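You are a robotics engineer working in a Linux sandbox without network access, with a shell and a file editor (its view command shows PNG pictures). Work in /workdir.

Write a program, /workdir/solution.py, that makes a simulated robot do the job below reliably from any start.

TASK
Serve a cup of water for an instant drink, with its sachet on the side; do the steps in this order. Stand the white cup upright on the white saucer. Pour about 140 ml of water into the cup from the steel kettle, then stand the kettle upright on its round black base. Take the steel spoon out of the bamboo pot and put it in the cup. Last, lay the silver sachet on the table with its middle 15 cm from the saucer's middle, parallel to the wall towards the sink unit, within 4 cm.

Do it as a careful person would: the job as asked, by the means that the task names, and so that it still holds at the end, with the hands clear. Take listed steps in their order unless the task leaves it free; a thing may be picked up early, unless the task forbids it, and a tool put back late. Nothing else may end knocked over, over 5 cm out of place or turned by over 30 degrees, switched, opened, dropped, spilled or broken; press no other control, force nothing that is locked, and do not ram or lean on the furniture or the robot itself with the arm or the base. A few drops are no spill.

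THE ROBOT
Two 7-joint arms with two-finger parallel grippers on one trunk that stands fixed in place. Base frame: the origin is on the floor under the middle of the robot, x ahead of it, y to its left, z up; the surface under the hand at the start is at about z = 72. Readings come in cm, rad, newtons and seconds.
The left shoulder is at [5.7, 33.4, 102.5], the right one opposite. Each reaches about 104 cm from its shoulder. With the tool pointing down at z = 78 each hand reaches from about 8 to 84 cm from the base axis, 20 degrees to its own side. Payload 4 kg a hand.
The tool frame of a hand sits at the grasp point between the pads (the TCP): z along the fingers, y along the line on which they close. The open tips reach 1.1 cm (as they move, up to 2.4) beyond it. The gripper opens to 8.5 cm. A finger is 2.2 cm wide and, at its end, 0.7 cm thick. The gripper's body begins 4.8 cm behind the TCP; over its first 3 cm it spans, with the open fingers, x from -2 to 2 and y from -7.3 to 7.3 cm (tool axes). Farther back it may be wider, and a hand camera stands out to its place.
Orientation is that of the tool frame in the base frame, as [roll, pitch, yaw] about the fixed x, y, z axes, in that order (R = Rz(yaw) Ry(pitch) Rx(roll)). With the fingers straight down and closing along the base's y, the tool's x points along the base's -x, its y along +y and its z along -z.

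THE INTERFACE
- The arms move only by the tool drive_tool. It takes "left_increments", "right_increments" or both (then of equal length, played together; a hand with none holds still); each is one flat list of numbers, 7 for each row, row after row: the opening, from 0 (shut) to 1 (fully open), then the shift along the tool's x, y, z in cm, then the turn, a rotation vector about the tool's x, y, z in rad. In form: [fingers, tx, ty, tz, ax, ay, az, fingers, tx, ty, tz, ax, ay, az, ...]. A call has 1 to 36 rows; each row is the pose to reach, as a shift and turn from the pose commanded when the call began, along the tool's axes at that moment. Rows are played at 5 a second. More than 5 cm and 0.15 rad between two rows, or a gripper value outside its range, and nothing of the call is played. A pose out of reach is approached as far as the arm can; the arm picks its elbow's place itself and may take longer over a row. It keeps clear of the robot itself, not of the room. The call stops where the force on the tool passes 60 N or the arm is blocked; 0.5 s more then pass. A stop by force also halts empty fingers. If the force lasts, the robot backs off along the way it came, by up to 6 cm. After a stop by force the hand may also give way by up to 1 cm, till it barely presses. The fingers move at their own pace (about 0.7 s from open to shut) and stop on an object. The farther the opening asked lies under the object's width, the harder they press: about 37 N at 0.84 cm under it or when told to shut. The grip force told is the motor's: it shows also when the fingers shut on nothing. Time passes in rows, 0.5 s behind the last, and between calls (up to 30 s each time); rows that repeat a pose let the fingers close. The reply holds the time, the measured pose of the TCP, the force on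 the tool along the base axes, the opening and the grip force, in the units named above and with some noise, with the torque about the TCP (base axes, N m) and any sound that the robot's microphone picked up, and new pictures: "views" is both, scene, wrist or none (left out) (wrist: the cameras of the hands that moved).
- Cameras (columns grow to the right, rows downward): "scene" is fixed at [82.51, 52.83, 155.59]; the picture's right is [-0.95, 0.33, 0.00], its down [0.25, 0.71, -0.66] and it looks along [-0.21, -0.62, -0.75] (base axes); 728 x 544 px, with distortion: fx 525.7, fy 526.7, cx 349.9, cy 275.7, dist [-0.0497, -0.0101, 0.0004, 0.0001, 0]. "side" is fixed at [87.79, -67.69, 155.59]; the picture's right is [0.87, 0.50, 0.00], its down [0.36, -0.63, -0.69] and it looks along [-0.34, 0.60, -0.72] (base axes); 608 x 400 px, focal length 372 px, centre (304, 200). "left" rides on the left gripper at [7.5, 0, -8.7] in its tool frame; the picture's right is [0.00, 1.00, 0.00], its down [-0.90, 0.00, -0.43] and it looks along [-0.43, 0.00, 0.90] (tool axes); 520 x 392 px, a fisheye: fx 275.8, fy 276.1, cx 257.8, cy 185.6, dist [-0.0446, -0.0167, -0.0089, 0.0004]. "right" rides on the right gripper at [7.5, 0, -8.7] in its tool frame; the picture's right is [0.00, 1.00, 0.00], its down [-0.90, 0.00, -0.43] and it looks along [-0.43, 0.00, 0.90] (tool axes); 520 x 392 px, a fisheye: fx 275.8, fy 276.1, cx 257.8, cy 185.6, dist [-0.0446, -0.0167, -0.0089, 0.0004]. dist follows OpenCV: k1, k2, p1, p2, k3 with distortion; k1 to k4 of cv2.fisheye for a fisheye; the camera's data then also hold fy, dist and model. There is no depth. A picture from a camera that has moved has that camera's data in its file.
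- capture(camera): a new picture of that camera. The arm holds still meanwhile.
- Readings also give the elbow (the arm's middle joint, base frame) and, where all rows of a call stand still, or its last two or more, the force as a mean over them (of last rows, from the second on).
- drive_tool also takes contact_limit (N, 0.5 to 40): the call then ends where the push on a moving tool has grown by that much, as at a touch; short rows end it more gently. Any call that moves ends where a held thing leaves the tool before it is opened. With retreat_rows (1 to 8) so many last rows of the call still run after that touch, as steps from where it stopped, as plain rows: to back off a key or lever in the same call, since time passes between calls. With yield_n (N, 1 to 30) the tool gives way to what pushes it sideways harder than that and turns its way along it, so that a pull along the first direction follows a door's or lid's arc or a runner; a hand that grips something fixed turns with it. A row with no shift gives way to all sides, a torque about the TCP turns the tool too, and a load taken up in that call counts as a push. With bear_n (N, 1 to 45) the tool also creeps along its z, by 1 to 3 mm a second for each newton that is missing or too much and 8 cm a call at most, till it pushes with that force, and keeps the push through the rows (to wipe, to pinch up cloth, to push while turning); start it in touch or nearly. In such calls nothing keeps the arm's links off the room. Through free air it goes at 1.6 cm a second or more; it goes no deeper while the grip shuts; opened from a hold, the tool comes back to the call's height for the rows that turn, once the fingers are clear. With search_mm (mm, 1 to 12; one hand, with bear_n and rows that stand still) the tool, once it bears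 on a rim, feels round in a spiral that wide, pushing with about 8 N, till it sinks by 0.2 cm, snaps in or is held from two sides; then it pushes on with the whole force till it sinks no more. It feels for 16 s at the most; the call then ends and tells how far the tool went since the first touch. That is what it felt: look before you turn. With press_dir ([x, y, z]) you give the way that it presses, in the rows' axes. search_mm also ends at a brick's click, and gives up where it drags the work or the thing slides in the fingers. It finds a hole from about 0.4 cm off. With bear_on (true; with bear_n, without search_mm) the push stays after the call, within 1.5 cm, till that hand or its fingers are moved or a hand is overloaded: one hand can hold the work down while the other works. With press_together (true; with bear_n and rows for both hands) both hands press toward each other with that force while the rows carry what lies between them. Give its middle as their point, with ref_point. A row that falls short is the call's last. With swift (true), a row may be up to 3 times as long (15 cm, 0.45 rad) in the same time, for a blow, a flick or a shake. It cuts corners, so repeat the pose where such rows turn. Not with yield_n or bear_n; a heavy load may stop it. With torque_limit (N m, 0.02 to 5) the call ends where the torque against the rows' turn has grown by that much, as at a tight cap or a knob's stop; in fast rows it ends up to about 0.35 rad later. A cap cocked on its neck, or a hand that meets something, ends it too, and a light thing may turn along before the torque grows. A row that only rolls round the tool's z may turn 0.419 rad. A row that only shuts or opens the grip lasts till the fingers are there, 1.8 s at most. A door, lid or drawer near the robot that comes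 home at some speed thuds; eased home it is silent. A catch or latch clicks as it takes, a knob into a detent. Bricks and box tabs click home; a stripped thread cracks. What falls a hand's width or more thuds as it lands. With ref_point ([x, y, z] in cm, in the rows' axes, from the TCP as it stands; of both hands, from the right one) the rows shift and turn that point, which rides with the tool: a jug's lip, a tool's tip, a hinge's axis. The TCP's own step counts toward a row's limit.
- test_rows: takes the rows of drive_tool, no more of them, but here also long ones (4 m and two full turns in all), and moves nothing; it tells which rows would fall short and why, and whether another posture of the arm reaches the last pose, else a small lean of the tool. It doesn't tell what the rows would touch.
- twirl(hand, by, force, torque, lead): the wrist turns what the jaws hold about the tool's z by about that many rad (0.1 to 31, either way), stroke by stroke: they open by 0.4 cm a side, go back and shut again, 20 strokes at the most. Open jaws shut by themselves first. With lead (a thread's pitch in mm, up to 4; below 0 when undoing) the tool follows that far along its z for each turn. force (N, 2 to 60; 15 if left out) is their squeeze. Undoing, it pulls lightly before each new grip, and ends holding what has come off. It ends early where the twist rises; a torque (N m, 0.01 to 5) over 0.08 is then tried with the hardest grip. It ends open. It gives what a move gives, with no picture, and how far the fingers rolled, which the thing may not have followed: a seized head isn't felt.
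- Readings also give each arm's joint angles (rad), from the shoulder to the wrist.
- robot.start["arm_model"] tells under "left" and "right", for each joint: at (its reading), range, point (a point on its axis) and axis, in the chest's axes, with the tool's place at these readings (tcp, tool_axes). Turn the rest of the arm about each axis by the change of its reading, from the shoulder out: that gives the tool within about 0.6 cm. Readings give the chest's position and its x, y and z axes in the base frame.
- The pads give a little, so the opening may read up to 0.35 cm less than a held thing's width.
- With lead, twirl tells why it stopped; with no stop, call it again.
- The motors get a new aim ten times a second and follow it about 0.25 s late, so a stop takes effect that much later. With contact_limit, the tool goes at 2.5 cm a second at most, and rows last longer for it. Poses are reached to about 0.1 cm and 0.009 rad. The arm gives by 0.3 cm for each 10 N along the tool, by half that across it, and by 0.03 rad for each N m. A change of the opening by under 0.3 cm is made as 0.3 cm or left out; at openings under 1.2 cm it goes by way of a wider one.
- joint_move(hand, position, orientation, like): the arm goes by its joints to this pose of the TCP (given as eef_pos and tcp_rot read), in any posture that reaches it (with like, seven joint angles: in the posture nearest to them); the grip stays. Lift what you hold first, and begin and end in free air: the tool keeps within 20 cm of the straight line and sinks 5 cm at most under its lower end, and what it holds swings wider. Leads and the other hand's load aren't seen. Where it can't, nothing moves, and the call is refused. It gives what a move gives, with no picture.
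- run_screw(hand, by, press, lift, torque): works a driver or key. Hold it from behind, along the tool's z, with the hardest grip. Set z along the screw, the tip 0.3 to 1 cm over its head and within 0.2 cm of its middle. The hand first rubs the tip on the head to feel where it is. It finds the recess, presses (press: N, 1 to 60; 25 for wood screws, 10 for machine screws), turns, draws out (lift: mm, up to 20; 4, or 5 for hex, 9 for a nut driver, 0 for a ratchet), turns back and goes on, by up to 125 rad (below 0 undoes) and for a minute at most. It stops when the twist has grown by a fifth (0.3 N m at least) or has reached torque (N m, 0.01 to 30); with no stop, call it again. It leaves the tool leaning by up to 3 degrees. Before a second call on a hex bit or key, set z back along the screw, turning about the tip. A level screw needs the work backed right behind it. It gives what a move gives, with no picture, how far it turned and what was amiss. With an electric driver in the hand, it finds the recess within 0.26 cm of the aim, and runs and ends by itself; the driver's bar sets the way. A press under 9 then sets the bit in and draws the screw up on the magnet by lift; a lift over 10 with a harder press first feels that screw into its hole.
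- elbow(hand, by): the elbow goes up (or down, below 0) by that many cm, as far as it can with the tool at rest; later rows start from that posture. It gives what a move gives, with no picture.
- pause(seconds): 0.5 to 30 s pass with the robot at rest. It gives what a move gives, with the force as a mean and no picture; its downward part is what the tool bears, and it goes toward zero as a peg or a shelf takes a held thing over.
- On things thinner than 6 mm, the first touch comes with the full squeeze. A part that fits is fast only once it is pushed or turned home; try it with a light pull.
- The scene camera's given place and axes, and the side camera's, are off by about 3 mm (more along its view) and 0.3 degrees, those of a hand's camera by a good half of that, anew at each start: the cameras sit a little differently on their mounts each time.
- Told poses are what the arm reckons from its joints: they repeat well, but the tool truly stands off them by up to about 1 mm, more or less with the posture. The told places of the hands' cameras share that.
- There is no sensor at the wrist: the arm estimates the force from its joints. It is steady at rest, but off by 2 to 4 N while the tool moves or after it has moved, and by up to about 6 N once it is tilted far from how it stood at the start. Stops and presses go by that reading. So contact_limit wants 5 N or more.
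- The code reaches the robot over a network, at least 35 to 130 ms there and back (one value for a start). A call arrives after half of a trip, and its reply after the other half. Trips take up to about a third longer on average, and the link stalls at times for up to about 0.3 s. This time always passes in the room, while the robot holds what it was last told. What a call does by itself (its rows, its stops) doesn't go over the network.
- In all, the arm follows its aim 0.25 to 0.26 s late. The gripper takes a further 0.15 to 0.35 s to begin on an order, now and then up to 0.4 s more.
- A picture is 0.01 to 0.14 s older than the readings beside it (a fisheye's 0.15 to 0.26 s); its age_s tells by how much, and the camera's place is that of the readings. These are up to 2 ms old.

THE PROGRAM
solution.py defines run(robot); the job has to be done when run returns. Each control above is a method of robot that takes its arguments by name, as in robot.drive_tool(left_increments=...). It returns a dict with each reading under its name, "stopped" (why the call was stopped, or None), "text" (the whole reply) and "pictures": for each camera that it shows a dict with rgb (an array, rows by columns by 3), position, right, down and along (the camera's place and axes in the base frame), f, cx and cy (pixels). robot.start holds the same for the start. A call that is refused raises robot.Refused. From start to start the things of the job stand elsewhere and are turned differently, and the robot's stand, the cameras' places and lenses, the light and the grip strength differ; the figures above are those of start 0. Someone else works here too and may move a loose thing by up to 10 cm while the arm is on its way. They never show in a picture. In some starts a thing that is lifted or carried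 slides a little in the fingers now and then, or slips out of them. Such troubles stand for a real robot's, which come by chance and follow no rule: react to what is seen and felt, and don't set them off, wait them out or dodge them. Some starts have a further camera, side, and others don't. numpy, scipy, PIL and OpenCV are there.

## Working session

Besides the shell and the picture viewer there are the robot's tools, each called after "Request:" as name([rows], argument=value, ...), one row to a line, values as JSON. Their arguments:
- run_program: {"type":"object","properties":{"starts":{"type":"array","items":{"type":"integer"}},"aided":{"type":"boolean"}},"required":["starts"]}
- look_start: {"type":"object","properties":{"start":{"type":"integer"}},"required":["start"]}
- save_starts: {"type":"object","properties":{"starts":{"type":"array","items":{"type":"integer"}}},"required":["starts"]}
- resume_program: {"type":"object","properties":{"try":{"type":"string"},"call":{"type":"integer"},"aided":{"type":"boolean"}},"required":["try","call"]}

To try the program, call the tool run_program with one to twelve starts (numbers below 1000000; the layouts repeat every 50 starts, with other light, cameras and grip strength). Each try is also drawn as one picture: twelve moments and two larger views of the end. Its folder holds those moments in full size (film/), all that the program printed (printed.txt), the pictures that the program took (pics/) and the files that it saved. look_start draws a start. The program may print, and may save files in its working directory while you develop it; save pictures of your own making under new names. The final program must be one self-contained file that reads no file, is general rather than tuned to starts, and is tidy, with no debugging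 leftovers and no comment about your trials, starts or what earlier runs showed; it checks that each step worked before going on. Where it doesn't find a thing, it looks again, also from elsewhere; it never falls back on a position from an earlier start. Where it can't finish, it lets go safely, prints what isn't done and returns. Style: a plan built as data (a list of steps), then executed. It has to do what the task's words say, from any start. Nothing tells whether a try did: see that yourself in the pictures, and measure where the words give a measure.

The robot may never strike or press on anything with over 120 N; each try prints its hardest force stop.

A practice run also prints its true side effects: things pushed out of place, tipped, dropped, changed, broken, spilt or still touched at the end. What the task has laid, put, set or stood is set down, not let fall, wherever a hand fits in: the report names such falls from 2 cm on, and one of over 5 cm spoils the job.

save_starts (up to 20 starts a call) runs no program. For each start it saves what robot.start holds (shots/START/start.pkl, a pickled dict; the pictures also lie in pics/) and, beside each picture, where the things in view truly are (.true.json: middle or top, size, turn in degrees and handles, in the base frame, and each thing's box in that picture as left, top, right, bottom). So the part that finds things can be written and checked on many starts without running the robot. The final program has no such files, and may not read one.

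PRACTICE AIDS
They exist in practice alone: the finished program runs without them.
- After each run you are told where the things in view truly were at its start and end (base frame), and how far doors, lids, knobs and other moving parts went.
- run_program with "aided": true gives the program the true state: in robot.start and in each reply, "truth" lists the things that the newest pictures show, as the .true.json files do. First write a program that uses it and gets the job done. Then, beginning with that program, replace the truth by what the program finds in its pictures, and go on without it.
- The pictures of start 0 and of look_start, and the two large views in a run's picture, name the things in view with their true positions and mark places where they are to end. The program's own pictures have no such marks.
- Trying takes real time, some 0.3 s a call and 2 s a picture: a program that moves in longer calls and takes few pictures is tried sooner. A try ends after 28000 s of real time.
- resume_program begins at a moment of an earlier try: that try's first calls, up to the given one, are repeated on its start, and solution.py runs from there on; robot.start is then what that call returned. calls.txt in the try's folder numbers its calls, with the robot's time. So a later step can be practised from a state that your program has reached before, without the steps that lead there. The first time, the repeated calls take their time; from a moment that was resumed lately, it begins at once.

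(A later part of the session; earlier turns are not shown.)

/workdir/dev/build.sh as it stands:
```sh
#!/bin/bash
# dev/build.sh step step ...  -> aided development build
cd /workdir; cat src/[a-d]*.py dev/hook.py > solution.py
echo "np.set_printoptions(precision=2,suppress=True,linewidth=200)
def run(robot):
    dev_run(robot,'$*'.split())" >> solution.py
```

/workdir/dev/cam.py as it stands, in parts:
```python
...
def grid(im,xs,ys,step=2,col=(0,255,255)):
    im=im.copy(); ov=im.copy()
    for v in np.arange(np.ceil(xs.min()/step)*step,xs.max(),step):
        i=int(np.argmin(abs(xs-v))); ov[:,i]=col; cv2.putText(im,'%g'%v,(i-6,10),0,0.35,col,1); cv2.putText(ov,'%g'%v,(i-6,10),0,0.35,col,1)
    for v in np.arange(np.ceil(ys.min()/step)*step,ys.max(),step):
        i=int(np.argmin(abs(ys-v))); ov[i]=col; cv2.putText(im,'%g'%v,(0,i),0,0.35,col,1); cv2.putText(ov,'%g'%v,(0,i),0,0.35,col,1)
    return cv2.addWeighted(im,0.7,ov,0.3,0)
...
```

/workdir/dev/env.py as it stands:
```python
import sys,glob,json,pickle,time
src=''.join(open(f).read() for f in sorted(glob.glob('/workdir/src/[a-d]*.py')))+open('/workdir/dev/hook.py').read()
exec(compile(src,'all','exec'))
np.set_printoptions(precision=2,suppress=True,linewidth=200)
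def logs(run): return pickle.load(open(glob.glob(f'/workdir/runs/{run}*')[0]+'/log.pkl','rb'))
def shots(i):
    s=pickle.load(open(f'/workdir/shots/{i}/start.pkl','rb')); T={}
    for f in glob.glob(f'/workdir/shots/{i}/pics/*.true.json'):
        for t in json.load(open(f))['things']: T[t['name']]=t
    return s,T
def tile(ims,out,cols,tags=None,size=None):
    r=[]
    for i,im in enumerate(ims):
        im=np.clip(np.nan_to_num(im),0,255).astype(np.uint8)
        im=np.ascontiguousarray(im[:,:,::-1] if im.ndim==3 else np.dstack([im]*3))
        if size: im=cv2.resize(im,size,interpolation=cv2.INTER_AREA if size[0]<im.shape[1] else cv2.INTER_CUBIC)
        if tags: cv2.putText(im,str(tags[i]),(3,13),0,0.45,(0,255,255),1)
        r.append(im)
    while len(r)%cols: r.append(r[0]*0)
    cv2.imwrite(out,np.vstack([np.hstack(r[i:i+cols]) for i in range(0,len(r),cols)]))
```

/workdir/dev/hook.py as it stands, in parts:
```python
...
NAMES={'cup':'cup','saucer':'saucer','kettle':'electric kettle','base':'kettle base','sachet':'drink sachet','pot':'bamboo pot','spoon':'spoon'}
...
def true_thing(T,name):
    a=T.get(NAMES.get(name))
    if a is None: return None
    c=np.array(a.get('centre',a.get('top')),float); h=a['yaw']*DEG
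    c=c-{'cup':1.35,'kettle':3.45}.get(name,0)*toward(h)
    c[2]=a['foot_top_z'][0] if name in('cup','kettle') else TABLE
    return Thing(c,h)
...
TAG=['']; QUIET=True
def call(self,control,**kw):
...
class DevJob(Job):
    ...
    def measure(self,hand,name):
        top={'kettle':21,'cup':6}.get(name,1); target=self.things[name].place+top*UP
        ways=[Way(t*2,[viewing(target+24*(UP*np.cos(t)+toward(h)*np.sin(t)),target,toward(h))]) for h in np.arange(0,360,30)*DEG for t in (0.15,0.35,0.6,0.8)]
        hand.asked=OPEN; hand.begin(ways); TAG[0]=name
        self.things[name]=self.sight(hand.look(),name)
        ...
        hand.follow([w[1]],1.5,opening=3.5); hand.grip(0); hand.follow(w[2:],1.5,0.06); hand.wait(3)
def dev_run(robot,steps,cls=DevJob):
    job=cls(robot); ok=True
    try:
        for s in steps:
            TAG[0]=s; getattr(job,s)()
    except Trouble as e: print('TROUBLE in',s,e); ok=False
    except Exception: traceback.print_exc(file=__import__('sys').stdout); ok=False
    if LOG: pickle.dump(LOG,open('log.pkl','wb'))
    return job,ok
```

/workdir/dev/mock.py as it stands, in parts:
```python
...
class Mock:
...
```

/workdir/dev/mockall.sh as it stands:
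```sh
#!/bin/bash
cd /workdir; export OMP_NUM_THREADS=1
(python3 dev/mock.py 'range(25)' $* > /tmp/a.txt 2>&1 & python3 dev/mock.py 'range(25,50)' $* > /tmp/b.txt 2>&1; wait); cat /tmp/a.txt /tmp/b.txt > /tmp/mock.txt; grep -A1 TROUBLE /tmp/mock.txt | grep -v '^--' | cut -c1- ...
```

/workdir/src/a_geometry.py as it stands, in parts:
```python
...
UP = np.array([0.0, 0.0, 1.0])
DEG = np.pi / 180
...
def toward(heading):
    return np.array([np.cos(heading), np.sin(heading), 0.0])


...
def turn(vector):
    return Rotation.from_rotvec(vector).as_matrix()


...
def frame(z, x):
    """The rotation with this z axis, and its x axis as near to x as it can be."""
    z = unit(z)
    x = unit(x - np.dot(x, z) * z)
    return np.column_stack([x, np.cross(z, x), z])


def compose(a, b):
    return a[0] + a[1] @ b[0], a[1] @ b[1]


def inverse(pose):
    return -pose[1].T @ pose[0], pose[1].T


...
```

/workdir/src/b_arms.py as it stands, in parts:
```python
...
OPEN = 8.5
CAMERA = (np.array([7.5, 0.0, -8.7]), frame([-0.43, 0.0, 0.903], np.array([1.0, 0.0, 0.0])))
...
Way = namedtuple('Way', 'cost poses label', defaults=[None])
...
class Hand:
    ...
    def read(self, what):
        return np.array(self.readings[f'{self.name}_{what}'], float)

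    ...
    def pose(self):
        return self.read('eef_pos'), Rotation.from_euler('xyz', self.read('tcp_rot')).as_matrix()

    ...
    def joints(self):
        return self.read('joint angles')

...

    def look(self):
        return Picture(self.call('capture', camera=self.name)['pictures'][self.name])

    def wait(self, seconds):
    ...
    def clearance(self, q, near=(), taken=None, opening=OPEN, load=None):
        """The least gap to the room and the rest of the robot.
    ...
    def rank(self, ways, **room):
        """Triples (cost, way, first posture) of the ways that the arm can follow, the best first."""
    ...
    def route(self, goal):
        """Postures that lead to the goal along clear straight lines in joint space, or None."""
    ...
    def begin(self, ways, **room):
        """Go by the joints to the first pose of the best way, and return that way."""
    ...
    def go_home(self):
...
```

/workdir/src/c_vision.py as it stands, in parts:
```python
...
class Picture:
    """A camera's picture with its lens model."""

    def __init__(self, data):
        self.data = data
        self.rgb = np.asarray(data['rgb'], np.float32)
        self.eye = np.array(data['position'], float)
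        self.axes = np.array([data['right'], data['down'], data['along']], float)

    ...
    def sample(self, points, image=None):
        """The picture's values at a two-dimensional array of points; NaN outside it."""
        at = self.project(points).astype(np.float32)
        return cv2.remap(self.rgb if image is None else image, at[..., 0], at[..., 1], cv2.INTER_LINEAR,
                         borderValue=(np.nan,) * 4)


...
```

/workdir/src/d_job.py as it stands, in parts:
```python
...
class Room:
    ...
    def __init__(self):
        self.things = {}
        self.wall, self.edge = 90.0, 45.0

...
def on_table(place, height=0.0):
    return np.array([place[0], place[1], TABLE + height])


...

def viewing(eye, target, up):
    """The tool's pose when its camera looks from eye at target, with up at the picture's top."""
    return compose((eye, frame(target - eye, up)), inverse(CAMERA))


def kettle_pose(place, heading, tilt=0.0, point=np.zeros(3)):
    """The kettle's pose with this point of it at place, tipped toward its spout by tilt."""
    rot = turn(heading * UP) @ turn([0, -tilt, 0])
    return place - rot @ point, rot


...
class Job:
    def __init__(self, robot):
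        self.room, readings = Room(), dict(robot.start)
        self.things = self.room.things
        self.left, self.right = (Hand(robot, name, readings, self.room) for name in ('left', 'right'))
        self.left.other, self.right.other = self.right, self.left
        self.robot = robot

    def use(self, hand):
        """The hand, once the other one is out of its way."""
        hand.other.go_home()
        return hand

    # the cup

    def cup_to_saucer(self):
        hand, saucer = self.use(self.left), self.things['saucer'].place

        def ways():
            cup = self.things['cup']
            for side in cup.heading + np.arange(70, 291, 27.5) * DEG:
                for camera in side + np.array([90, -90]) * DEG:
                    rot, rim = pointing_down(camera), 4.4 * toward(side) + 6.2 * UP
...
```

Request:
run_program(starts=[19], aided=true)

```text
start 19: the program ran to its end; ended at 174 s after 127 calls; force stops 0; side effects: none; picture: runs/021_start19/film.png
truly, at the start (base frame, cm): cup middle [63.2, 36.0, 75.0], turned -9.0 degrees; saucer middle [57.6, 16.9, 72.9], turned -90.0 degrees; electric kettle middle [57.7, -35.1, 82.9], turned -169.0 degrees; kettle base top [91.1, -29.9, 73.6], turned -138.0 degrees; spoon middle [73.7, 16.1, 79.9], turned 142.0 degrees; drink sachet middle [96.4, -10.6, 72.5], turned -142.0 degrees; pale worktable top top [72.7, -14.0, 72.0], turned -90.0 degrees; kettle switch middle [50.7, -36.5, 93.7], turned to 0.0 degrees (shut 0.0, open 14.0); kettle lid middle [61.1, -34.4, 92.6], turned to -0.0 degrees (shut 0.0, open 78.0)
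truly, at the end (base frame, cm): cup middle [58.0, 17.3, 75.6], turned -10.0 degrees; saucer middle [57.6, 16.9, 72.9], turned -90.0 degrees; electric kettle middle [88.1, -27.9, 84.5], turned 148.0 degrees; kettle base top [91.1, -29.9, 73.6], turned -138.0 degrees; spoon middle [73.7, 16.1, 79.9], turned 142.0 degrees; drink sachet middle [96.4, -10.6, 72.5], turned -142.0 degrees; pale worktable top top [72.7, -14.0, 72.0], turned -90.0 degrees; kettle switch middle [82.1, -24.1, 95.4], turned to -0.0 degrees (shut 0.0, open 14.0); kettle lid middle [91.1, -29.8, 94.2], turned to -0.0 degrees (shut 0.0, open 78.0); kettle base middle [91.1, -29.9, 73.2], turned -138.0 degrees; mug middle [88.0, -52.0, 76.7], turned -150.0 degrees; kettle plug middle [109.2, -42.0, 86.0], turned -90.0 degrees; tear strip middle [98.9, -13.9, 72.5], turned -142.0 degrees; kettle base cord middle [104.6, -40.7, 74.2]; sugar pourer middle [102.0, -56.0, 78.7], turned -70.0 degrees
truly, parts that move: kettle switch turns from 0 (shut) to 14 (open) degrees: 0 at the start, 0 to 0 on the way, -0 at the end; kettle lid turns from 0 (shut) to 78 (open) degrees: -0 at the start, -0 to -0 on the way, -0 at the end
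  lift     t60 tilt 15.7 r0 t0.7 y-0 sp [ 0.3  0.  -0.4] crook [12.1 -0.7 16. ] g8.5/0
  hang     t74 tilt 50.1 r-0 t-2.9 y-0 sp [1.2 0.4 0.4] crook [12.1 -0.7 15.9] g8.5/0
  pinch    t80 tilt 52.6 r1 t-0.4 y0 sp [ 0.4  0.3 -0.3] crook [12.2  0.6 16.1] g2.6/40
72.2:43/70.1 72.5:56/70.3 72.9:81/71.0 73.2:105/71.3 74.3:128/72.4 74.6:149/73.1   rest 160 t106 tilt 59.3 r0 t-1.7 y1 sp [0.7 0.6 0.2] crook [12.2  0.6 16.1] g2.6/40
  back     t117 tilt 14.8 r0 t-0.2 y-0 sp [ 0.5  0.1 -0.1] crook [12.  -0.7 16. ] g8.5/1
  over     t124 tilt 7.6 r1 t0.4 y-4 sp [ 0.5 -1.5 -0.3] crook [12.1 -0.7 16. ] g8.5/1
  down     t129 tilt 0.6 r0 t-0.4 y-3 sp [ 0.4 -1.1  0.2] crook [12.1 -0.7 16. ] g8.6/1
  lift     t160 tilt 15.7 r0 t0.7 y-1 sp [ 0.3 -0.2 -0.4] crook [12.2 -0.7 15.9] g8.5/1
  over     t163 tilt 8.1 r0 t1.1 y-1 sp [ 0.1 -0.3 -0.8] crook [12.2 -0.8 16. ] g8.6/2
  down     t168 tilt 0.4 r-0 t0.3 y-2 sp [-0.2 -0.7 -0. ] crook [12.1 -0.7 15.9] g8.5/1
off [0, 0.6, 0]TROUBLE in offsets the right arm finds no clear way
```

```bash
cd /workdir && cat > /tmp/t.py <<'E'
import sys; sys.argv=['x','[]']
exec(open('dev/mock.py').read().split("if __name__")[0])
m=Mock(19); job,ok=dev_run(m,'survey cup_to_saucer turn_kettle pour kettle_to_base'.split())
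h=job.right; print(h.joints,h.pose[0],h.clearance(h.joints[None]))
target=job.things['kettle'].place+21*UP
ways=[Way(t*2,[viewing(target+24*(UP*np.cos(t)+toward(a)*np.sin(t)),target,toward(a))],(t,a)) for a in np.arange(0,360,30)*DEG for t in (0.15,0.35,0.6,0.8)]
r=h.rank(ways); print(len(r))
for c,w,q in r[:6]: print(c,w.label,q,h.route(q))
E
python3 /tmp/t.py
```

```text
210 [-0.94  1.69 -1.62  1.26  0.15  0.72  2.33] [ 75.15 -30.73  99.2 ] [6.35]
0
```

```bash
cd /workdir && python3 - <<'E'
p='src/d_job.py'; s=open(p).read()
s=s.replace('''def viewing(eye, target, up):
    """The tool's pose when its camera looks from eye at target, with up at the picture's top."""
    return compose((eye, frame(target - eye, up)), inverse(CAMERA))
''','''def viewing(eye, target, up):
    """The tool's pose when its camera sees the target from eye, clear of the fingers, with up at the picture's top."""
    return compose((eye, frame(target - eye, up) @ turn([0, -0.15, 0])), inverse(CAMERA))


def views_of(target, distance, slants=(0.0, 0.25, 0.5, 0.75)):
    """Ways to a view of the target, the cheapest from straight above."""
    return [Way(5 * slant, [viewing(target + distance * (UP * np.cos(slant) + toward(h) * np.sin(slant)), target, up * toward(h))])
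            for slant in slants for h in np.arange(0, 360, 30) * DEG for up in (1, -1)]
''')
s=s.replace('''    # the cup
''','''    def overview(self, hand):
        """Pictures of the near and the far part of the table on this hand's side."""
        eye, pictures = np.array([46.0, 22.0 if hand is self.left else -22.0, 122.0]), []
        for slant in (0.1, 0.6):
            target = eye - UP + np.tan(slant) * toward(0)
            hand.begin([Way(0, [viewing(eye, target, -toward(0))])])
            pictures.append(hand.look())
        return pictures

    # the cup
''')
open(p,'w').write(s)
p='src/b_arms.py'; s=open(p).read()
s=s.replace('''    def look(self):
        return Picture(self.call('capture', camera=self.name)['pictures'][self.name])
''','''    def look(self):
        return Picture(self.call('capture', camera=self.name)['pictures'][self.name], self.pose, self.opening)
''')
open(p,'w').write(s)
p='src/c_vision.py'; s=open(p).read()
s=s.replace("def __init__(self, data):","def __init__(self, data, tool=None, opening=OPEN):")
open(p,'w').write(s)
p='dev/hook.py'; s=open(p).read()
a=s.index("        ways=[Way(t*2,[viewing"); b=s.index("        hand.asked=OPEN; hand.begin(ways)")
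s=s[:a]+"        ways=views_of(target,24)\n"+s[b:]
s=s.replace("top={'kettle':21,'cup':6}","top={'kettle':21,'cup':6,'pot':12}")
s=s.replace("def dev_run(",'''    def data(self):
        print([round(float(h.clearance(h.joints[None])[0]),1) for h in (self.left,self.right)])
        for h in (self.left,self.right):
            TAG[0]='over'; h.other.go_home(); self.overview(h)
            for n in (('cup','saucer','pot') if h is self.left else ('kettle','base','sachet')):
                try: self.measure(h,n)
                except Trouble as e: print(n,e)
def dev_run(''')
open(p,'w').write(s)
E
dev/mockall.sh survey data; grep -B1 -A1 'finds no' /tmp/mock.txt | head; grep -o '\[.*\]' /tmp/mock.txt | tr '\n' ' '
```

```text
bad []
bad []
mean sim 50.12 max 72
[23.9, 14.2] [12.8, 12.8] [19.5, 14.2] [17.1, 15.8] [15.3, 15.3] [24.9, 9.7] [16.5, 16.3] [14.6, 12.9] [19.9, 19.9] [22.8, 9.4] [23.1, 21.5] [24.3, 6.2] [17.8, 15.4] [20.4, 9.7] [24.2, 15.5] [25.8, 11.4] [21.4, 7.4] [23.9, 20.9] [21.3, 18.7] [19.2, 19.2] [25.1, 22.4] [23.6, 13.7] [14.1, 8.6] [26.7, 11.4] [23.5, 14.2] [] [24.7, 5.0] [20.7, 19.0] [24.0, 9.6] [19.8, 19.7] [20.2, 11.3] [21.8, 10.4] [19.0, 16.5] [17.0, 7.3] [23.6, 6.2] [27.3, 7.9] [17.1, 11.6] [24.0, 14.5] [23.0, 10.1] [21.6, 11.5] [21.2, 5.8] [25.9, 9.6] [20.6, 11.7] [23.1, 15.8] [21.2, 17.3] [22.6, 15.3] [22.0, 15.6] [22.6, 15.9] [20.1, 15.9] [23.6, 13.4] [17.0, 17.0] [] 
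```

```bash
cd /workdir && dev/build.sh survey data
```

```text
(no output)
```

Request:
run_program(starts=[102,107,116,122,126,134,140,113,128,136,144,105], aided=true)

```text
start 102: the program ran to its end; ended at 52 s after 36 calls; force stops 0; side effects: none; picture: runs/022_start102/film.png
truly, at the start (base frame, cm): cup middle [44.7, 48.5, 75.0], turned 159.0 degrees; saucer middle [35.7, -3.2, 72.9], turned -90.0 degrees; electric kettle middle [43.2, -27.5, 82.9], turned 54.0 degrees; kettle base top [88.8, -31.9, 73.6], turned -1.0 degrees; spoon middle [68.7, 21.1, 79.9], turned 142.0 degrees; drink sachet middle [69.4, -16.7, 72.5], turned -82.0 degrees; pale worktable top top [67.7, -9.0, 72.0], turned -90.0 degrees; kettle switch middle [47.4, -21.7, 93.7], turned to 0.0 degrees (shut 0.0, open 14.0); kettle lid middle [41.1, -30.3, 92.6], turned to -0.0 degrees (shut 0.0, open 78.0); bamboo pot middle [70.0, 20.0, 77.0], turned -90.0 degrees
truly, at the end (base frame, cm): cup middle [44.7, 48.5, 75.0], turned 159.0 degrees; saucer middle [35.7, -3.2, 72.9], turned -90.0 degrees; electric kettle middle [43.2, -27.5, 82.9], turned 54.0 degrees; kettle base top [88.8, -31.9, 73.6], turned -1.0 degrees; spoon middle [68.7, 21.1, 79.9], turned 142.0 degrees; drink sachet middle [69.4, -16.7, 72.5], turned -82.0 degrees; pale worktable top top [67.7, -9.0, 72.0], turned -90.0 degrees; tear strip middle [73.5, -16.2, 72.5], turned -82.0 degrees; kettle switch middle [47.4, -21.7, 93.7], turned to 0.0 degrees (shut 0.0, open 14.0); kettle lid middle [41.1, -30.3, 92.6], turned to -0.0 degrees (shut 0.0, open 78.0); kettle base middle [88.8, -31.9, 73.2], turned -1.0 degrees; mug middle [83.0, -47.0, 76.7], turned -150.0 degrees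; bamboo pot middle [70.0, 20.0, 77.0], turned -90.0 degrees; kettle base cord middle [100.6, -28.1, 74.7]; kettle plug middle [104.2, -37.0, 86.0], turned -90.0 degrees
truly, parts that move: kettle switch turns from 0 (shut) to 14 (open) degrees: 0 at the start, 0 to 0 on the way, 0 at the end; kettle lid turns from 0 (shut) to 78 (open) degrees: -0 at the start, -0 to -0 on the way, -0 at the end; kitchen scale tare button slides from 0 (shut) to 2 (open) mm: -0 at the start, -0 to -0 on the way, -0 at the end
[20.3, 11.4]

start 107: the program ran to its end; ended at 49 s after 36 calls; force stops 0; side effects: none; picture: runs/022_start107/film.png
truly, at the start (base frame, cm): cup middle [34.4, 21.8, 75.0], turned 70.0 degrees; saucer middle [31.3, 0.6, 72.9], turned -90.0 degrees; electric kettle middle [40.5, -26.8, 82.9], turned 44.0 degrees; kettle base top [77.0, -28.7, 73.6], turned -156.0 degrees; spoon middle [58.7, 16.1, 79.9], turned 142.0 degrees; drink sachet middle [89.0, -9.5, 72.5], turned -140.0 degrees; pale worktable top top [57.7, -14.0, 72.0], turned -90.0 degrees; kettle switch middle [45.6, -21.8, 93.7], turned to 0.0 degrees (shut 0.0, open 14.0); kettle lid middle [38.0, -29.3, 92.6], turned to -0.0 degrees (shut 0.0, open 78.0); bamboo pot middle [60.0, 15.0, 77.0], turned -90.0 degrees
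truly, at the end (base frame, cm): cup middle [34.4, 21.8, 75.0], turned 70.0 degrees; saucer middle [31.3, 0.6, 72.9], turned -90.0 degrees; electric kettle middle [40.5, -26.8, 82.9], turned 44.0 degrees; kettle base top [77.0, -28.7, 73.6], turned -156.0 degrees; spoon middle [58.7, 16.1, 79.9], turned 142.0 degrees; drink sachet middle [89.0, -9.5, 72.5], turned -140.0 degrees; pale worktable top top [57.7, -14.0, 72.0], turned -90.0 degrees; tear strip middle [91.6, -12.7, 72.5], turned -140.0 degrees; kettle base middle [77.0, -28.7, 73.2], turned -156.0 degrees; kettle base cord middle [88.1, -40.9, 74.2]; kettle plug middle [94.2, -42.0, 86.0], turned -90.0 degrees; bamboo pot middle [60.0, 15.0, 77.0], turned -90.0 degrees; kettle switch middle [45.6, -21.8, 93.7], turned to 0.0 degrees (shut 0.0, open 14.0); mug middle [73.0, -52.0, 76.7], turned -150.0 degrees; sugar pourer middle [87.0, -56.0, 78.7], turned -70.0 degrees
truly, parts that move: kettle switch turns from 0 (shut) to 14 (open) degrees: 0 at the start, 0 to 0 on the way, 0 at the end; kettle lid turns from 0 (shut) to 78 (open) degrees: -0 at the start, -0 to -0 on the way, -0 at the end; kitchen scale tare button slides from 0 (shut) to 2 (open) mm: -0 at the start, -0 to -0 on the way, -0 at the end
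[15.9, 14.3]

start 116: the program ran to its end; ended at 46 s after 36 calls; force stops 0; side effects: none; picture: runs/022_start116/film.png
truly, at the start (base frame, cm): cup middle [44.3, 14.6, 75.0], turned 82.0 degrees; saucer middle [65.3, -3.0, 72.9], turned -90.0 degrees; electric kettle middle [46.6, -33.9, 82.9], turned -15.0 degrees; kettle base top [100.1, -12.7, 73.6], turned -18.0 degrees; spoon middle [73.7, 21.1, 79.9], turned 142.0 degrees; drink sachet middle [81.9, -3.3, 72.5], turned -108.0 degrees; pale worktable top top [72.7, -9.0, 72.0], turned -90.0 degrees; kettle lid middle [43.3, -33.0, 92.6], turned to -0.0 degrees (shut 0.0, open 78.0); kettle switch middle [53.5, -35.8, 93.7], turned to 0.0 degrees (shut 0.0, open 14.0)
truly, at the end (base frame, cm): cup middle [44.3, 14.6, 75.0], turned 82.0 degrees; saucer middle [65.3, -3.0, 72.9], turned -90.0 degrees; electric kettle middle [46.6, -33.9, 82.9], turned -15.0 degrees; kettle base top [100.1, -12.7, 73.6], turned -18.0 degrees; spoon middle [73.7, 21.1, 79.9], turned 142.0 degrees; drink sachet middle [81.9, -3.3, 72.5], turned -108.0 degrees; pale worktable top top [72.7, -9.0, 72.0], turned -90.0 degrees; tear strip middle [85.9, -4.5, 72.5], turned -108.0 degrees; kettle base middle [100.1, -12.7, 73.2], turned -18.0 degrees; bamboo pot middle [75.0, 20.0, 77.0], turned -90.0 degrees; kettle base cord middle [106.5, -21.1, 77.5]; kettle switch middle [53.5, -35.8, 93.7], turned to 0.0 degrees (shut 0.0, open 14.0); mug middle [88.0, -47.0, 76.7], turned -150.0 degrees; kettle plug middle [109.2, -37.0, 86.0], turned -90.0 degrees; kettle lid middle [43.3, -33.0, 92.6], turned to -0.0 degrees (shut 0.0, open 78.0)
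truly, parts that move: kettle lid turns from 0 (shut) to 78 (open) degrees: -0 at the start, -0 to -0 on the way, -0 at the end; kettle switch turns from 0 (shut) to 14 (open) degrees: 0 at the start, 0 to 0 on the way, 0 at the end
[16.7, 12.9]

start 122: the program ran to its end; ended at 49 s after 37 calls; force stops 0; side effects: none; picture: runs/022_start122/film.png
truly, at the start (base frame, cm): cup middle [33.7, 26.4, 75.0], turned 149.0 degrees; saucer middle [35.9, -0.5, 72.9], turned -90.0 degrees; electric kettle middle [37.3, -32.5, 82.9], turned -149.0 degrees; kettle base top [85.4, -21.1, 73.6], turned -172.0 degrees; spoon middle [58.7, 16.1, 79.9], turned 142.0 degrees; drink sachet middle [84.3, -4.2, 72.5], turned -162.0 degrees; pale worktable top top [57.7, -14.0, 72.0], turned -90.0 degrees; kettle lid middle [40.3, -30.7, 92.6], turned to -0.0 degrees (shut 0.0, open 78.0); kettle switch middle [31.2, -36.2, 93.7], turned to 0.0 degrees (shut 0.0, open 14.0); bamboo pot middle [60.0, 15.0, 77.0], turned -90.0 degrees
truly, at the end (base frame, cm): cup middle [33.7, 26.4, 75.0], turned 149.0 degrees; saucer middle [35.9, -0.5, 72.9], turned -90.0 degrees; electric kettle middle [37.3, -32.5, 82.9], turned -149.0 degrees; kettle base top [85.4, -21.1, 73.6], turned -172.0 degrees; spoon middle [58.7, 16.1, 79.9], turned 142.0 degrees; drink sachet middle [84.3, -4.2, 72.5], turned -162.0 degrees; pale worktable top top [57.7, -14.0, 72.0], turned -90.0 degrees; tear strip middle [85.6, -8.2, 72.5], turned -162.0 degrees; kettle base middle [85.4, -21.1, 73.2], turned -172.0 degrees; bamboo pot middle [60.0, 15.0, 77.0], turned -90.0 degrees; kettle base cord middle [90.8, -38.2, 74.2]; kettle plug middle [94.2, -42.0, 86.0],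 turned -90.0 degrees
truly, parts that move: kettle lid turns from 0 (shut) to 78 (open) degrees: -0 at the start, -0 to -0 on the way, -0 at the end; kettle switch turns from 0 (shut) to 14 (open) degrees: 0 at the start, 0 to 0 on the way, 0 at the end; kitchen scale tare button slides from 0 (shut) to 2 (open) mm: -0 at the start, -0 to -0 on the way, -0 at the end
[13.7, 10.3]

start 126: the program ran to its end; ended at 48 s after 37 calls; force stops 0; side effects: none; picture: runs/022_start126/film.png
truly, at the start (base frame, cm): cup middle [44.2, 36.3, 75.0], turned 19.0 degrees; saucer middle [54.2, -4.3, 72.9], turned -90.0 degrees; electric kettle middle [52.0, -42.2, 82.9], turned -106.0 degrees; kettle base top [96.0, -23.7, 73.6], turned -132.0 degrees; spoon middle [73.7, 16.1, 79.9], turned 142.0 degrees; drink sachet middle [93.5, -8.9, 72.5], turned 155.0 degrees; pale worktable top top [72.7, -14.0, 72.0], turned -90.0 degrees; kettle lid middle [53.0, -38.9, 92.6], turned to -0.0 degrees (shut 0.0, open 78.0); kettle switch middle [50.0, -49.1, 93.7], turned to 0.0 degrees (shut 0.0, open 14.0); bamboo pot middle [75.0, 15.0, 77.0], turned -90.0 degrees
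truly, at the end (base frame, cm): cup middle [44.2, 36.3, 75.0], turned 19.0 degrees; saucer middle [54.2, -4.3, 72.9], turned -90.0 degrees; electric kettle middle [52.0, -42.2, 82.9], turned -106.0 degrees; kettle base top [96.0, -23.7, 73.6], turned -132.0 degrees; spoon middle [73.7, 16.1, 79.9], turned 142.0 degrees; drink sachet middle [93.5, -8.9, 72.5], turned 155.0 degrees; pale worktable top top [72.7, -14.0, 72.0], turned -90.0 degrees; tear strip middle [91.7, -12.6, 72.5], turned 155.0 degrees; kettle base middle [96.0, -23.7, 73.2], turned -132.0 degrees; bamboo pot middle [75.0, 15.0, 77.0], turned -90.0 degrees; kettle base cord middle [107.2, -37.3, 74.1]; kettle plug middle [109.2, -42.0, 86.0], turned -90.0 degrees; mug middle [88.0, -52.0, 76.7], turned -150.0 degrees; kettle lid middle [53.0, -38.9, 92.6], turned to -0.0 degrees (shut 0.0, open 78.0)
truly, parts that move: kettle lid turns from 0 (shut) to 78 (open) degrees: -0 at the start, -0 to -0 on the way, -0 at the end; kettle switch turns from 0 (shut) to 14 (open) degrees: 0 at the start, 0 to 0 on the way, 0 at the end
[21.5, 21.5]

start 134: the program ran to its end; ended at 50 s after 37 calls; force stops 0; side effects: none; picture: runs/022_start134/film.png
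truly, at the start (base frame, cm): cup middle [48.0, 20.0, 75.0], turned -85.0 degrees; saucer middle [52.9, 4.3, 72.9], turned -90.0 degrees; electric kettle middle [49.4, -30.4, 82.9], turned 57.0 degrees; kettle base top [98.5, -21.7, 73.6], turned 179.0 degrees; spoon middle [73.7, 16.1, 79.9], turned 142.0 degrees; drink sachet middle [81.7, -16.6, 72.5], turned 138.0 degrees; pale worktable top top [72.7, -14.0, 72.0], turned -90.0 degrees; kettle switch middle [53.2, -24.4, 93.7], turned to 0.0 degrees (shut 0.0, open 14.0); kettle lid middle [47.5, -33.3, 92.6], turned to -0.0 degrees (shut 0.0, open 78.0); bamboo pot middle [75.0, 15.0, 77.0], turned -90.0 degrees
truly, at the end (base frame, cm): cup middle [48.0, 20.0, 75.0], turned -85.0 degrees; saucer middle [52.9, 4.3, 72.9], turned -90.0 degrees; electric kettle middle [49.4, -30.4, 82.9], turned 57.0 degrees; kettle base top [98.5, -21.7, 73.6], turned 179.0 degrees; spoon middle [73.7, 16.1, 79.9], turned 142.0 degrees; drink sachet middle [81.7, -16.6, 72.5], turned 138.0 degrees; pale worktable top top [72.7, -14.0, 72.0], turned -90.0 degrees; tear strip middle [78.9, -19.6, 72.5], turned 138.0 degrees; kettle base middle [98.5, -21.7, 73.2], turned 179.0 degrees; kettle switch middle [53.2, -24.4, 93.7], turned to 0.0 degrees (shut 0.0, open 14.0); bamboo pot middle [75.0, 15.0, 77.0], turned -90.0 degrees; kettle lid middle [47.5, -33.3, 92.6], turned to -0.0 degrees (shut 0.0, open 78.0); kettle base cord middle [103.6, -38.3, 74.2]; mug middle [88.0, -52.0, 76.7], turned -150.0 degrees; kettle plug middle [109.2, -42.0, 86.0], turned -90.0 degrees
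truly, parts that move: kettle switch turns from 0 (shut) to 14 (open) degrees: 0 at the start, 0 to 0 on the way, 0 at the end; kettle lid turns from 0 (shut) to 78 (open) degrees: -0 at the start, -0 to -0 on the way, -0 at the end
[23.7, 10.6]

start 140: the program ran to its end; ended at 48 s after 36 calls; force stops 0; side effects: none; picture: runs/022_start140/film.png
truly, at the start (base frame, cm): cup middle [60.2, 39.4, 75.0], turned 166.0 degrees; saucer middle [51.2, 6.5, 72.9], turned -90.0 degrees; electric kettle middle [52.9, -19.1, 82.9], turned -59.0 degrees; kettle base top [87.7, -25.2, 73.6], turned -17.0 degrees; spoon middle [73.7, 21.1, 79.9], turned 142.0 degrees; drink sachet middle [92.0, -14.2, 73.4], turned 173.0 degrees; pale worktable top top [72.7, -9.0, 72.0], turned -90.0 degrees; kettle lid middle [51.1, -16.1, 92.6], turned to -0.0 degrees (shut 0.0, open 78.0); kettle switch middle [56.5, -25.3, 93.7], turned to 0.0 degrees (shut 0.0, open 14.0); bamboo pot middle [75.0, 20.0, 77.0], turned -90.0 degrees
truly, at the end (base frame, cm): cup middle [60.2, 39.4, 75.0], turned 166.0 degrees; saucer middle [51.2, 6.5, 72.9], turned -90.0 degrees; electric kettle middle [52.9, -19.1, 82.9], turned -59.0 degrees; kettle base top [87.7, -25.2, 73.6], turned -17.0 degrees; spoon middle [73.7, 21.1, 79.9], turned 142.0 degrees; drink sachet middle [92.0, -14.2, 73.4], turned 173.0 degrees; pale worktable top top [72.7, -9.0, 72.0], turned -90.0 degrees; tear strip middle [91.6, -18.0, 75.0], turned 173.0 degrees; kettle base middle [87.7, -25.2, 73.2], turned -17.0 degrees; kettle base cord middle [103.2, -26.4, 74.9]; kettle plug middle [109.2, -37.0, 86.0], turned -90.0 degrees; mug middle [88.0, -47.0, 76.7], turned -150.0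 degrees; kettle switch middle [56.5, -25.3, 93.7], turned to 0.0 degrees (shut 0.0, open 14.0); kettle lid middle [51.1, -16.1, 92.6], turned to -0.0 degrees (shut 0.0, open 78.0); sugar pourer middle [102.0, -51.0, 78.7], turned -70.0 degrees; bamboo pot middle [75.0, 20.0, 77.0], turned -90.0 degrees
truly, parts that move: kettle lid turns from 0 (shut) to 78 (open) degrees: -0 at the start, -0 to -0 on the way, -0 at the end; kettle switch turns from 0 (shut) to 14 (open) degrees: 0 at the start, 0 to 0 on the way, 0 at the end
[21.7, 14.5]

start 113: the program ran to its end; ended at 52 s after 36 calls; force stops 0; side effects: none; picture: runs/022_start113/film.png
truly, at the start (base frame, cm): cup middle [37.7, 28.5, 75.0], turned 95.0 degrees; saucer middle [58.9, -3.8, 72.9], turned -90.0 degrees; electric kettle middle [48.3, -27.4, 82.9], turned -170.0 degrees; kettle base top [79.6, -36.3, 73.6], turned -61.0 degrees; spoon middle [63.7, 11.1, 79.9], turned 142.0 degrees; drink sachet middle [82.0, -8.3, 72.5], turned 160.0 degrees; pale worktable top top [62.7, -19.0, 72.0], turned -90.0 degrees; kettle switch middle [41.2, -28.6, 93.7], turned to 0.0 degrees (shut 0.0, open 14.0); kettle lid middle [51.7, -26.8, 92.6], turned to -0.0 degrees (shut 0.0, open 78.0); bamboo pot middle [65.0, 10.0, 77.0], turned -90.0 degrees
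truly, at the end (base frame, cm): cup middle [37.7, 28.5, 75.0], turned 95.0 degrees; saucer middle [58.9, -3.8, 72.9], turned -90.0 degrees; electric kettle middle [48.3, -27.4, 82.9], turned -170.0 degrees; kettle base top [79.6, -36.3, 73.6], turned -61.0 degrees; spoon middle [63.7, 11.1, 79.9], turned 142.0 degrees; drink sachet middle [82.0, -8.3, 72.5], turned 160.0 degrees; pale worktable top top [62.7, -19.0, 72.0], turned -90.0 degrees; tear strip middle [80.6, -12.2, 72.5], turned 160.0 degrees; bamboo pot middle [65.0, 10.0, 77.0], turned -90.0 degrees; kettle base middle [79.6, -36.3, 73.2], turned -61.0 degrees; kettle lid middle [51.7, -26.8, 92.6], turned to -0.0 degrees (shut 0.0, open 78.0); kettle base cord middle [96.7, -40.9, 74.1]; kettle plug middle [99.2, -47.0, 86.0], turned -90.0 degrees; kettle switch middle [41.2, -28.6, 93.7], turned to 0.0 degrees (shut 0.0, open 14.0)
truly, parts that move: kettle switch turns from 0 (shut) to 14 (open) degrees: 0 at the start, 0 to 0 on the way, 0 at the end; kettle lid turns from 0 (shut) to 78 (open) degrees: -0 at the start, -0 to -0 on the way, -0 at the end
[17.1, 14.1]

start 128: the program ran to its end; ended at 60 s after 38 calls; force stops 0; side effects: none; picture: runs/022_start128/film.png
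truly, at the start (base frame, cm): cup middle [52.1, 49.4, 75.0], turned 137.0 degrees; saucer middle [65.5, 4.8, 72.9], turned -90.0 degrees; electric kettle middle [50.5, -36.9, 82.9], turned 59.0 degrees; kettle base top [89.8, -24.4, 73.6], turned 21.0 degrees; spoon middle [73.7, 21.1, 79.9], turned 141.0 degrees; drink sachet middle [83.6, 6.6, 72.5], turned -146.0 degrees; pale worktable top top [72.7, -9.0, 72.0], turned -90.0 degrees; kettle switch middle [54.2, -30.8, 93.7], turned to 0.0 degrees (shut 0.0, open 14.0); kettle lid middle [48.7, -39.9, 92.6], turned to -0.0 degrees (shut 0.0, open 78.0); bamboo pot middle [75.0, 20.0, 77.0], turned -90.0 degrees
truly, at the end (base frame, cm): cup middle [52.1, 49.4, 75.0], turned 137.0 degrees; saucer middle [65.5, 4.8, 72.9], turned -90.0 degrees; electric kettle middle [50.5, -36.9, 82.9], turned 59.0 degrees; kettle base top [89.8, -24.4, 73.6], turned 21.0 degrees; spoon middle [73.7, 21.1, 79.9], turned 141.0 degrees; drink sachet middle [83.6, 6.6, 72.5], turned -146.0 degrees; pale worktable top top [72.7, -9.0, 72.0], turned -90.0 degrees; bamboo pot middle [75.0, 20.0, 77.0], turned -90.0 degrees; tear strip middle [85.9, 3.2, 72.5], turned -146.0 degrees; kettle base middle [89.8, -24.4, 73.2], turned 21.0 degrees; kettle base cord middle [100.5, -24.5, 75.6]; kettle switch middle [54.2, -30.8, 93.7], turned to 0.0 degrees (shut 0.0, open 14.0)
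truly, parts that move: kettle switch turns from 0 (shut) to 14 (open) degrees: 0 at the start, 0 to 0 on the way, 0 at the end; kettle lid turns from 0 (shut) to 78 (open) degrees: -0 at the start, -0 to -0 on the way, -0 at the end
[21.6, 21.8]

start 136: the program ran to its end; ended at 51 s after 36 calls; force stops 0; side effects: none; picture: runs/022_start136/film.png
truly, at the start (base frame, cm): cup middle [60.9, 40.5, 75.0], turned 113.0 degrees; saucer middle [63.5, 6.1, 72.9], turned -90.0 degrees; electric kettle middle [50.3, -31.7, 82.9], turned 173.0 degrees; kettle base top [87.3, -22.9, 73.6], turned -166.0 degrees; spoon middle [73.7, 21.1, 79.9], turned 142.0 degrees; drink sachet middle [87.4, 11.1, 72.5], turned 81.0 degrees; pale worktable top top [72.7, -9.0, 72.0], turned -90.0 degrees; kettle switch middle [43.2, -30.9, 93.7], turned to 0.0 degrees (shut 0.0, open 14.0); kettle lid middle [53.7, -32.1, 92.6], turned to -0.0 degrees (shut 0.0, open 78.0)
truly, at the end (base frame, cm): cup middle [60.9, 40.5, 75.0], turned 113.0 degrees; saucer middle [63.5, 6.1, 72.9], turned -90.0 degrees; electric kettle middle [50.3, -31.7, 82.9], turned 173.0 degrees; kettle base top [87.3, -22.9, 73.6], turned -166.0 degrees; spoon middle [73.7, 21.1, 79.9], turned 142.0 degrees; drink sachet middle [87.4, 11.1, 72.5], turned 81.0 degrees; pale worktable top top [72.7, -9.0, 72.0], turned -90.0 degrees; tear strip middle [83.4, 11.7, 72.5], turned 81.0 degrees; bamboo pot middle [75.0, 20.0, 77.0], turned -90.0 degrees; kettle base middle [87.3, -22.9, 73.2], turned -166.0 degrees
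truly, parts that move: kettle switch turns from 0 (shut) to 14 (open) degrees: 0 at the start, 0 to 0 on the way, 0 at the end; kettle lid turns from 0 (shut) to 78 (open) degrees: -0 at the start, -0 to -0 on the way, -0 at the end
[19.8, 17.7]

start 144: the program ran to its end; ended at 57 s after 38 calls; force stops 0; side effects: none; picture: runs/022_start144/film.png
truly, at the start (base frame, cm): cup middle [58.7, 40.4, 75.0], turned 35.0 degrees; saucer middle [46.5, 6.2, 72.9], turned -90.0 degrees; electric kettle middle [58.2, -38.5, 82.9], turned -139.0 degrees; kettle base top [97.6, -12.9, 73.6], turned 119.0 degrees; spoon middle [73.7, 21.1, 79.9], turned 141.0 degrees; drink sachet middle [85.4, 12.8, 72.5], turned -47.0 degrees; pale worktable top top [72.7, -9.0, 72.0], turned -90.0 degrees; kettle lid middle [60.9, -36.2, 92.6], turned to -0.0 degrees (shut 0.0, open 78.0); kettle switch middle [52.9, -43.2, 93.7], turned to 0.0 degrees (shut 0.0, open 14.0)
truly, at the end (base frame, cm): cup middle [58.7, 40.4, 75.0], turned 35.0 degrees; saucer middle [46.5, 6.2, 72.9], turned -90.0 degrees; electric kettle middle [58.2, -38.5, 82.9], turned -139.0 degrees; kettle base top [97.6, -12.9, 73.6], turned 119.0 degrees; spoon middle [73.7, 21.1, 79.9], turned 141.0 degrees; drink sachet middle [85.4, 12.8, 72.5], turned -47.0 degrees; pale worktable top top [72.7, -9.0, 72.0], turned -90.0 degrees; bamboo pot middle [75.0, 20.0, 77.0], turned -90.0 degrees; tear strip middle [88.4, 15.6, 72.5], turned -47.0 degrees; kettle base middle [97.6, -12.9, 73.2], turned 119.0 degrees; kettle base cord middle [97.6, -24.6, 78.9]
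truly, parts that move: kettle lid turns from 0 (shut) to 78 (open) degrees: -0 at the start, -0 to -0 on the way, -0 at the end; kettle switch turns from 0 (shut) to 14 (open) degrees: 0 at the start, 0 to 0 on the way, 0 at the end
[28.1, 19.6]

start 105: the program ran to its end; ended at 50 s after 36 calls; force stops 0; side effects: none; picture: runs/022_start105/film.png
truly, at the start (base frame, cm): cup middle [55.2, 45.1, 75.0], turned 52.0 degrees; saucer middle [56.5, 5.5, 72.9], turned -90.0 degrees; electric kettle middle [45.5, -27.0, 82.9], turned 64.0 degrees; kettle base top [82.4, -27.0, 73.6], turned 168.0 degrees; spoon middle [73.7, 21.1, 79.9], turned 142.0 degrees; drink sachet middle [91.6, 8.0, 72.5], turned -140.0 degrees; pale worktable top top [72.7, -9.0, 72.0], turned -90.0 degrees; kettle switch middle [48.7, -20.6, 93.7], turned to 0.0 degrees (shut 0.0, open 14.0); kettle lid middle [44.0, -30.1, 92.6], turned to -0.0 degrees (shut 0.0, open 78.0); bamboo pot middle [75.0, 20.0, 77.0], turned -90.0 degrees
truly, at the end (base frame, cm): cup middle [55.2, 45.1, 75.0], turned 52.0 degrees; saucer middle [56.5, 5.5, 72.9], turned -90.0 degrees; electric kettle middle [45.5, -27.0, 82.9], turned 64.0 degrees; kettle base top [82.4, -27.0, 73.6], turned 168.0 degrees; spoon middle [73.7, 21.1, 79.9], turned 142.0 degrees; drink sachet middle [91.6, 8.0, 72.5], turned -140.0 degrees; pale worktable top top [72.7, -9.0, 72.0], turned -90.0 degrees; tear strip middle [94.3, 4.8, 72.5], turned -140.0 degrees; bamboo pot middle [75.0, 20.0, 77.0], turned -90.0 degrees; kettle base middle [82.4, -27.0, 73.2], turned 168.0 degrees; kettle base cord middle [92.5, -37.1, 76.7]; kettle switch middle [48.7, -20.6, 93.7], turned to 0.0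 degrees (shut 0.0, open 14.0)
truly, parts that move: kettle switch turns from 0 (shut) to 14 (open) degrees: 0 at the start, 0 to 0 on the way, 0 at the end; kettle lid turns from 0 (shut) to 78 (open) degrees: -0 at the start, -0 to -0 on the way, -0 at the end
[18.5, 16.7]
```

```bash
cd /workdir && cat > /tmp/t.py <<'E'
exec(open('dev/env.py').read())
sys.path.insert(0,'dev'); from cam import grid
def rect(l,name,h,ext,place=None,head=0,n=300):
    P=Picture(l['pic']); a=true_thing(l['truth'],name)
    xs=np.linspace(ext[0],ext[1],n); ys=np.linspace(-1,1,n)*(ext[1]-ext[0])/2
    pts=on_table(a.place,h)+xs[None,:,None]*toward(a.heading)+ys[::-1,None,None]*toward(a.heading+np.pi/2)
    im=np.nan_to_num(255*(P.sample(pts)/255)**0.6).astype(np.uint8)
    return grid(im,xs,ys[::-1],2) 
ims=[];tags=[]
for n,h,ext,starts in (('kettle',20.3,(-10,16),(102,116,126,144,105)),('sachet',0.6,(-7,7),(102,116,140,144,134)),('spoon',14,(-9,9),(102,116,126,144,105))):
    for s in starts:
        l=[l for l in logs(f'022_start{s}') if l['tag']=={'spoon':'pot'}.get(n,n)][0]
        ims.append(rect(l,n,h,ext)); tags.append('')
        if n!='kettle' and s in(102,140): print(l['truth'][NAMES[n]],l['truth'].get('tear strip'))
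tile(ims,'pics/a.png',5,tags)
E
python3 /tmp/t.py
```

```text
{'name': 'drink sachet', 'centre': [69.4, -16.7, 72.5], 'size': [6.5, 1.0, 7.0], 'yaw': -82.0, 'tilt': 90, 'foot_top_z': [72.0, 73.0]} {'name': 'tear strip', 'centre': [73.5, -16.2, 72.5], 'size': [6.5, 0.9, 1.2], 'yaw': -82.0, 'tilt': 90, 'foot_top_z': [72.0, 72.9]}
{'name': 'drink sachet', 'centre': [92.0, -14.2, 73.4], 'size': [6.5, 1.0, 7.0], 'yaw': 173.0, 'tilt': 67, 'foot_top_z': [71.6, 75.2]} {'name': 'tear strip', 'centre': [91.6, -18.0, 75.0], 'size': [6.5, 0.9, 1.2], 'yaw': 173.0, 'tilt': 67, 'foot_top_z': [74.4, 75.7]}
{'name': 'spoon', 'centre': [68.7, 21.1, 79.9], 'size': [17.6, 3.8, 1.4], 'yaw': 142.0, 'tilt': 122, 'foot_top_z': [72.1, 87.8]} None
```

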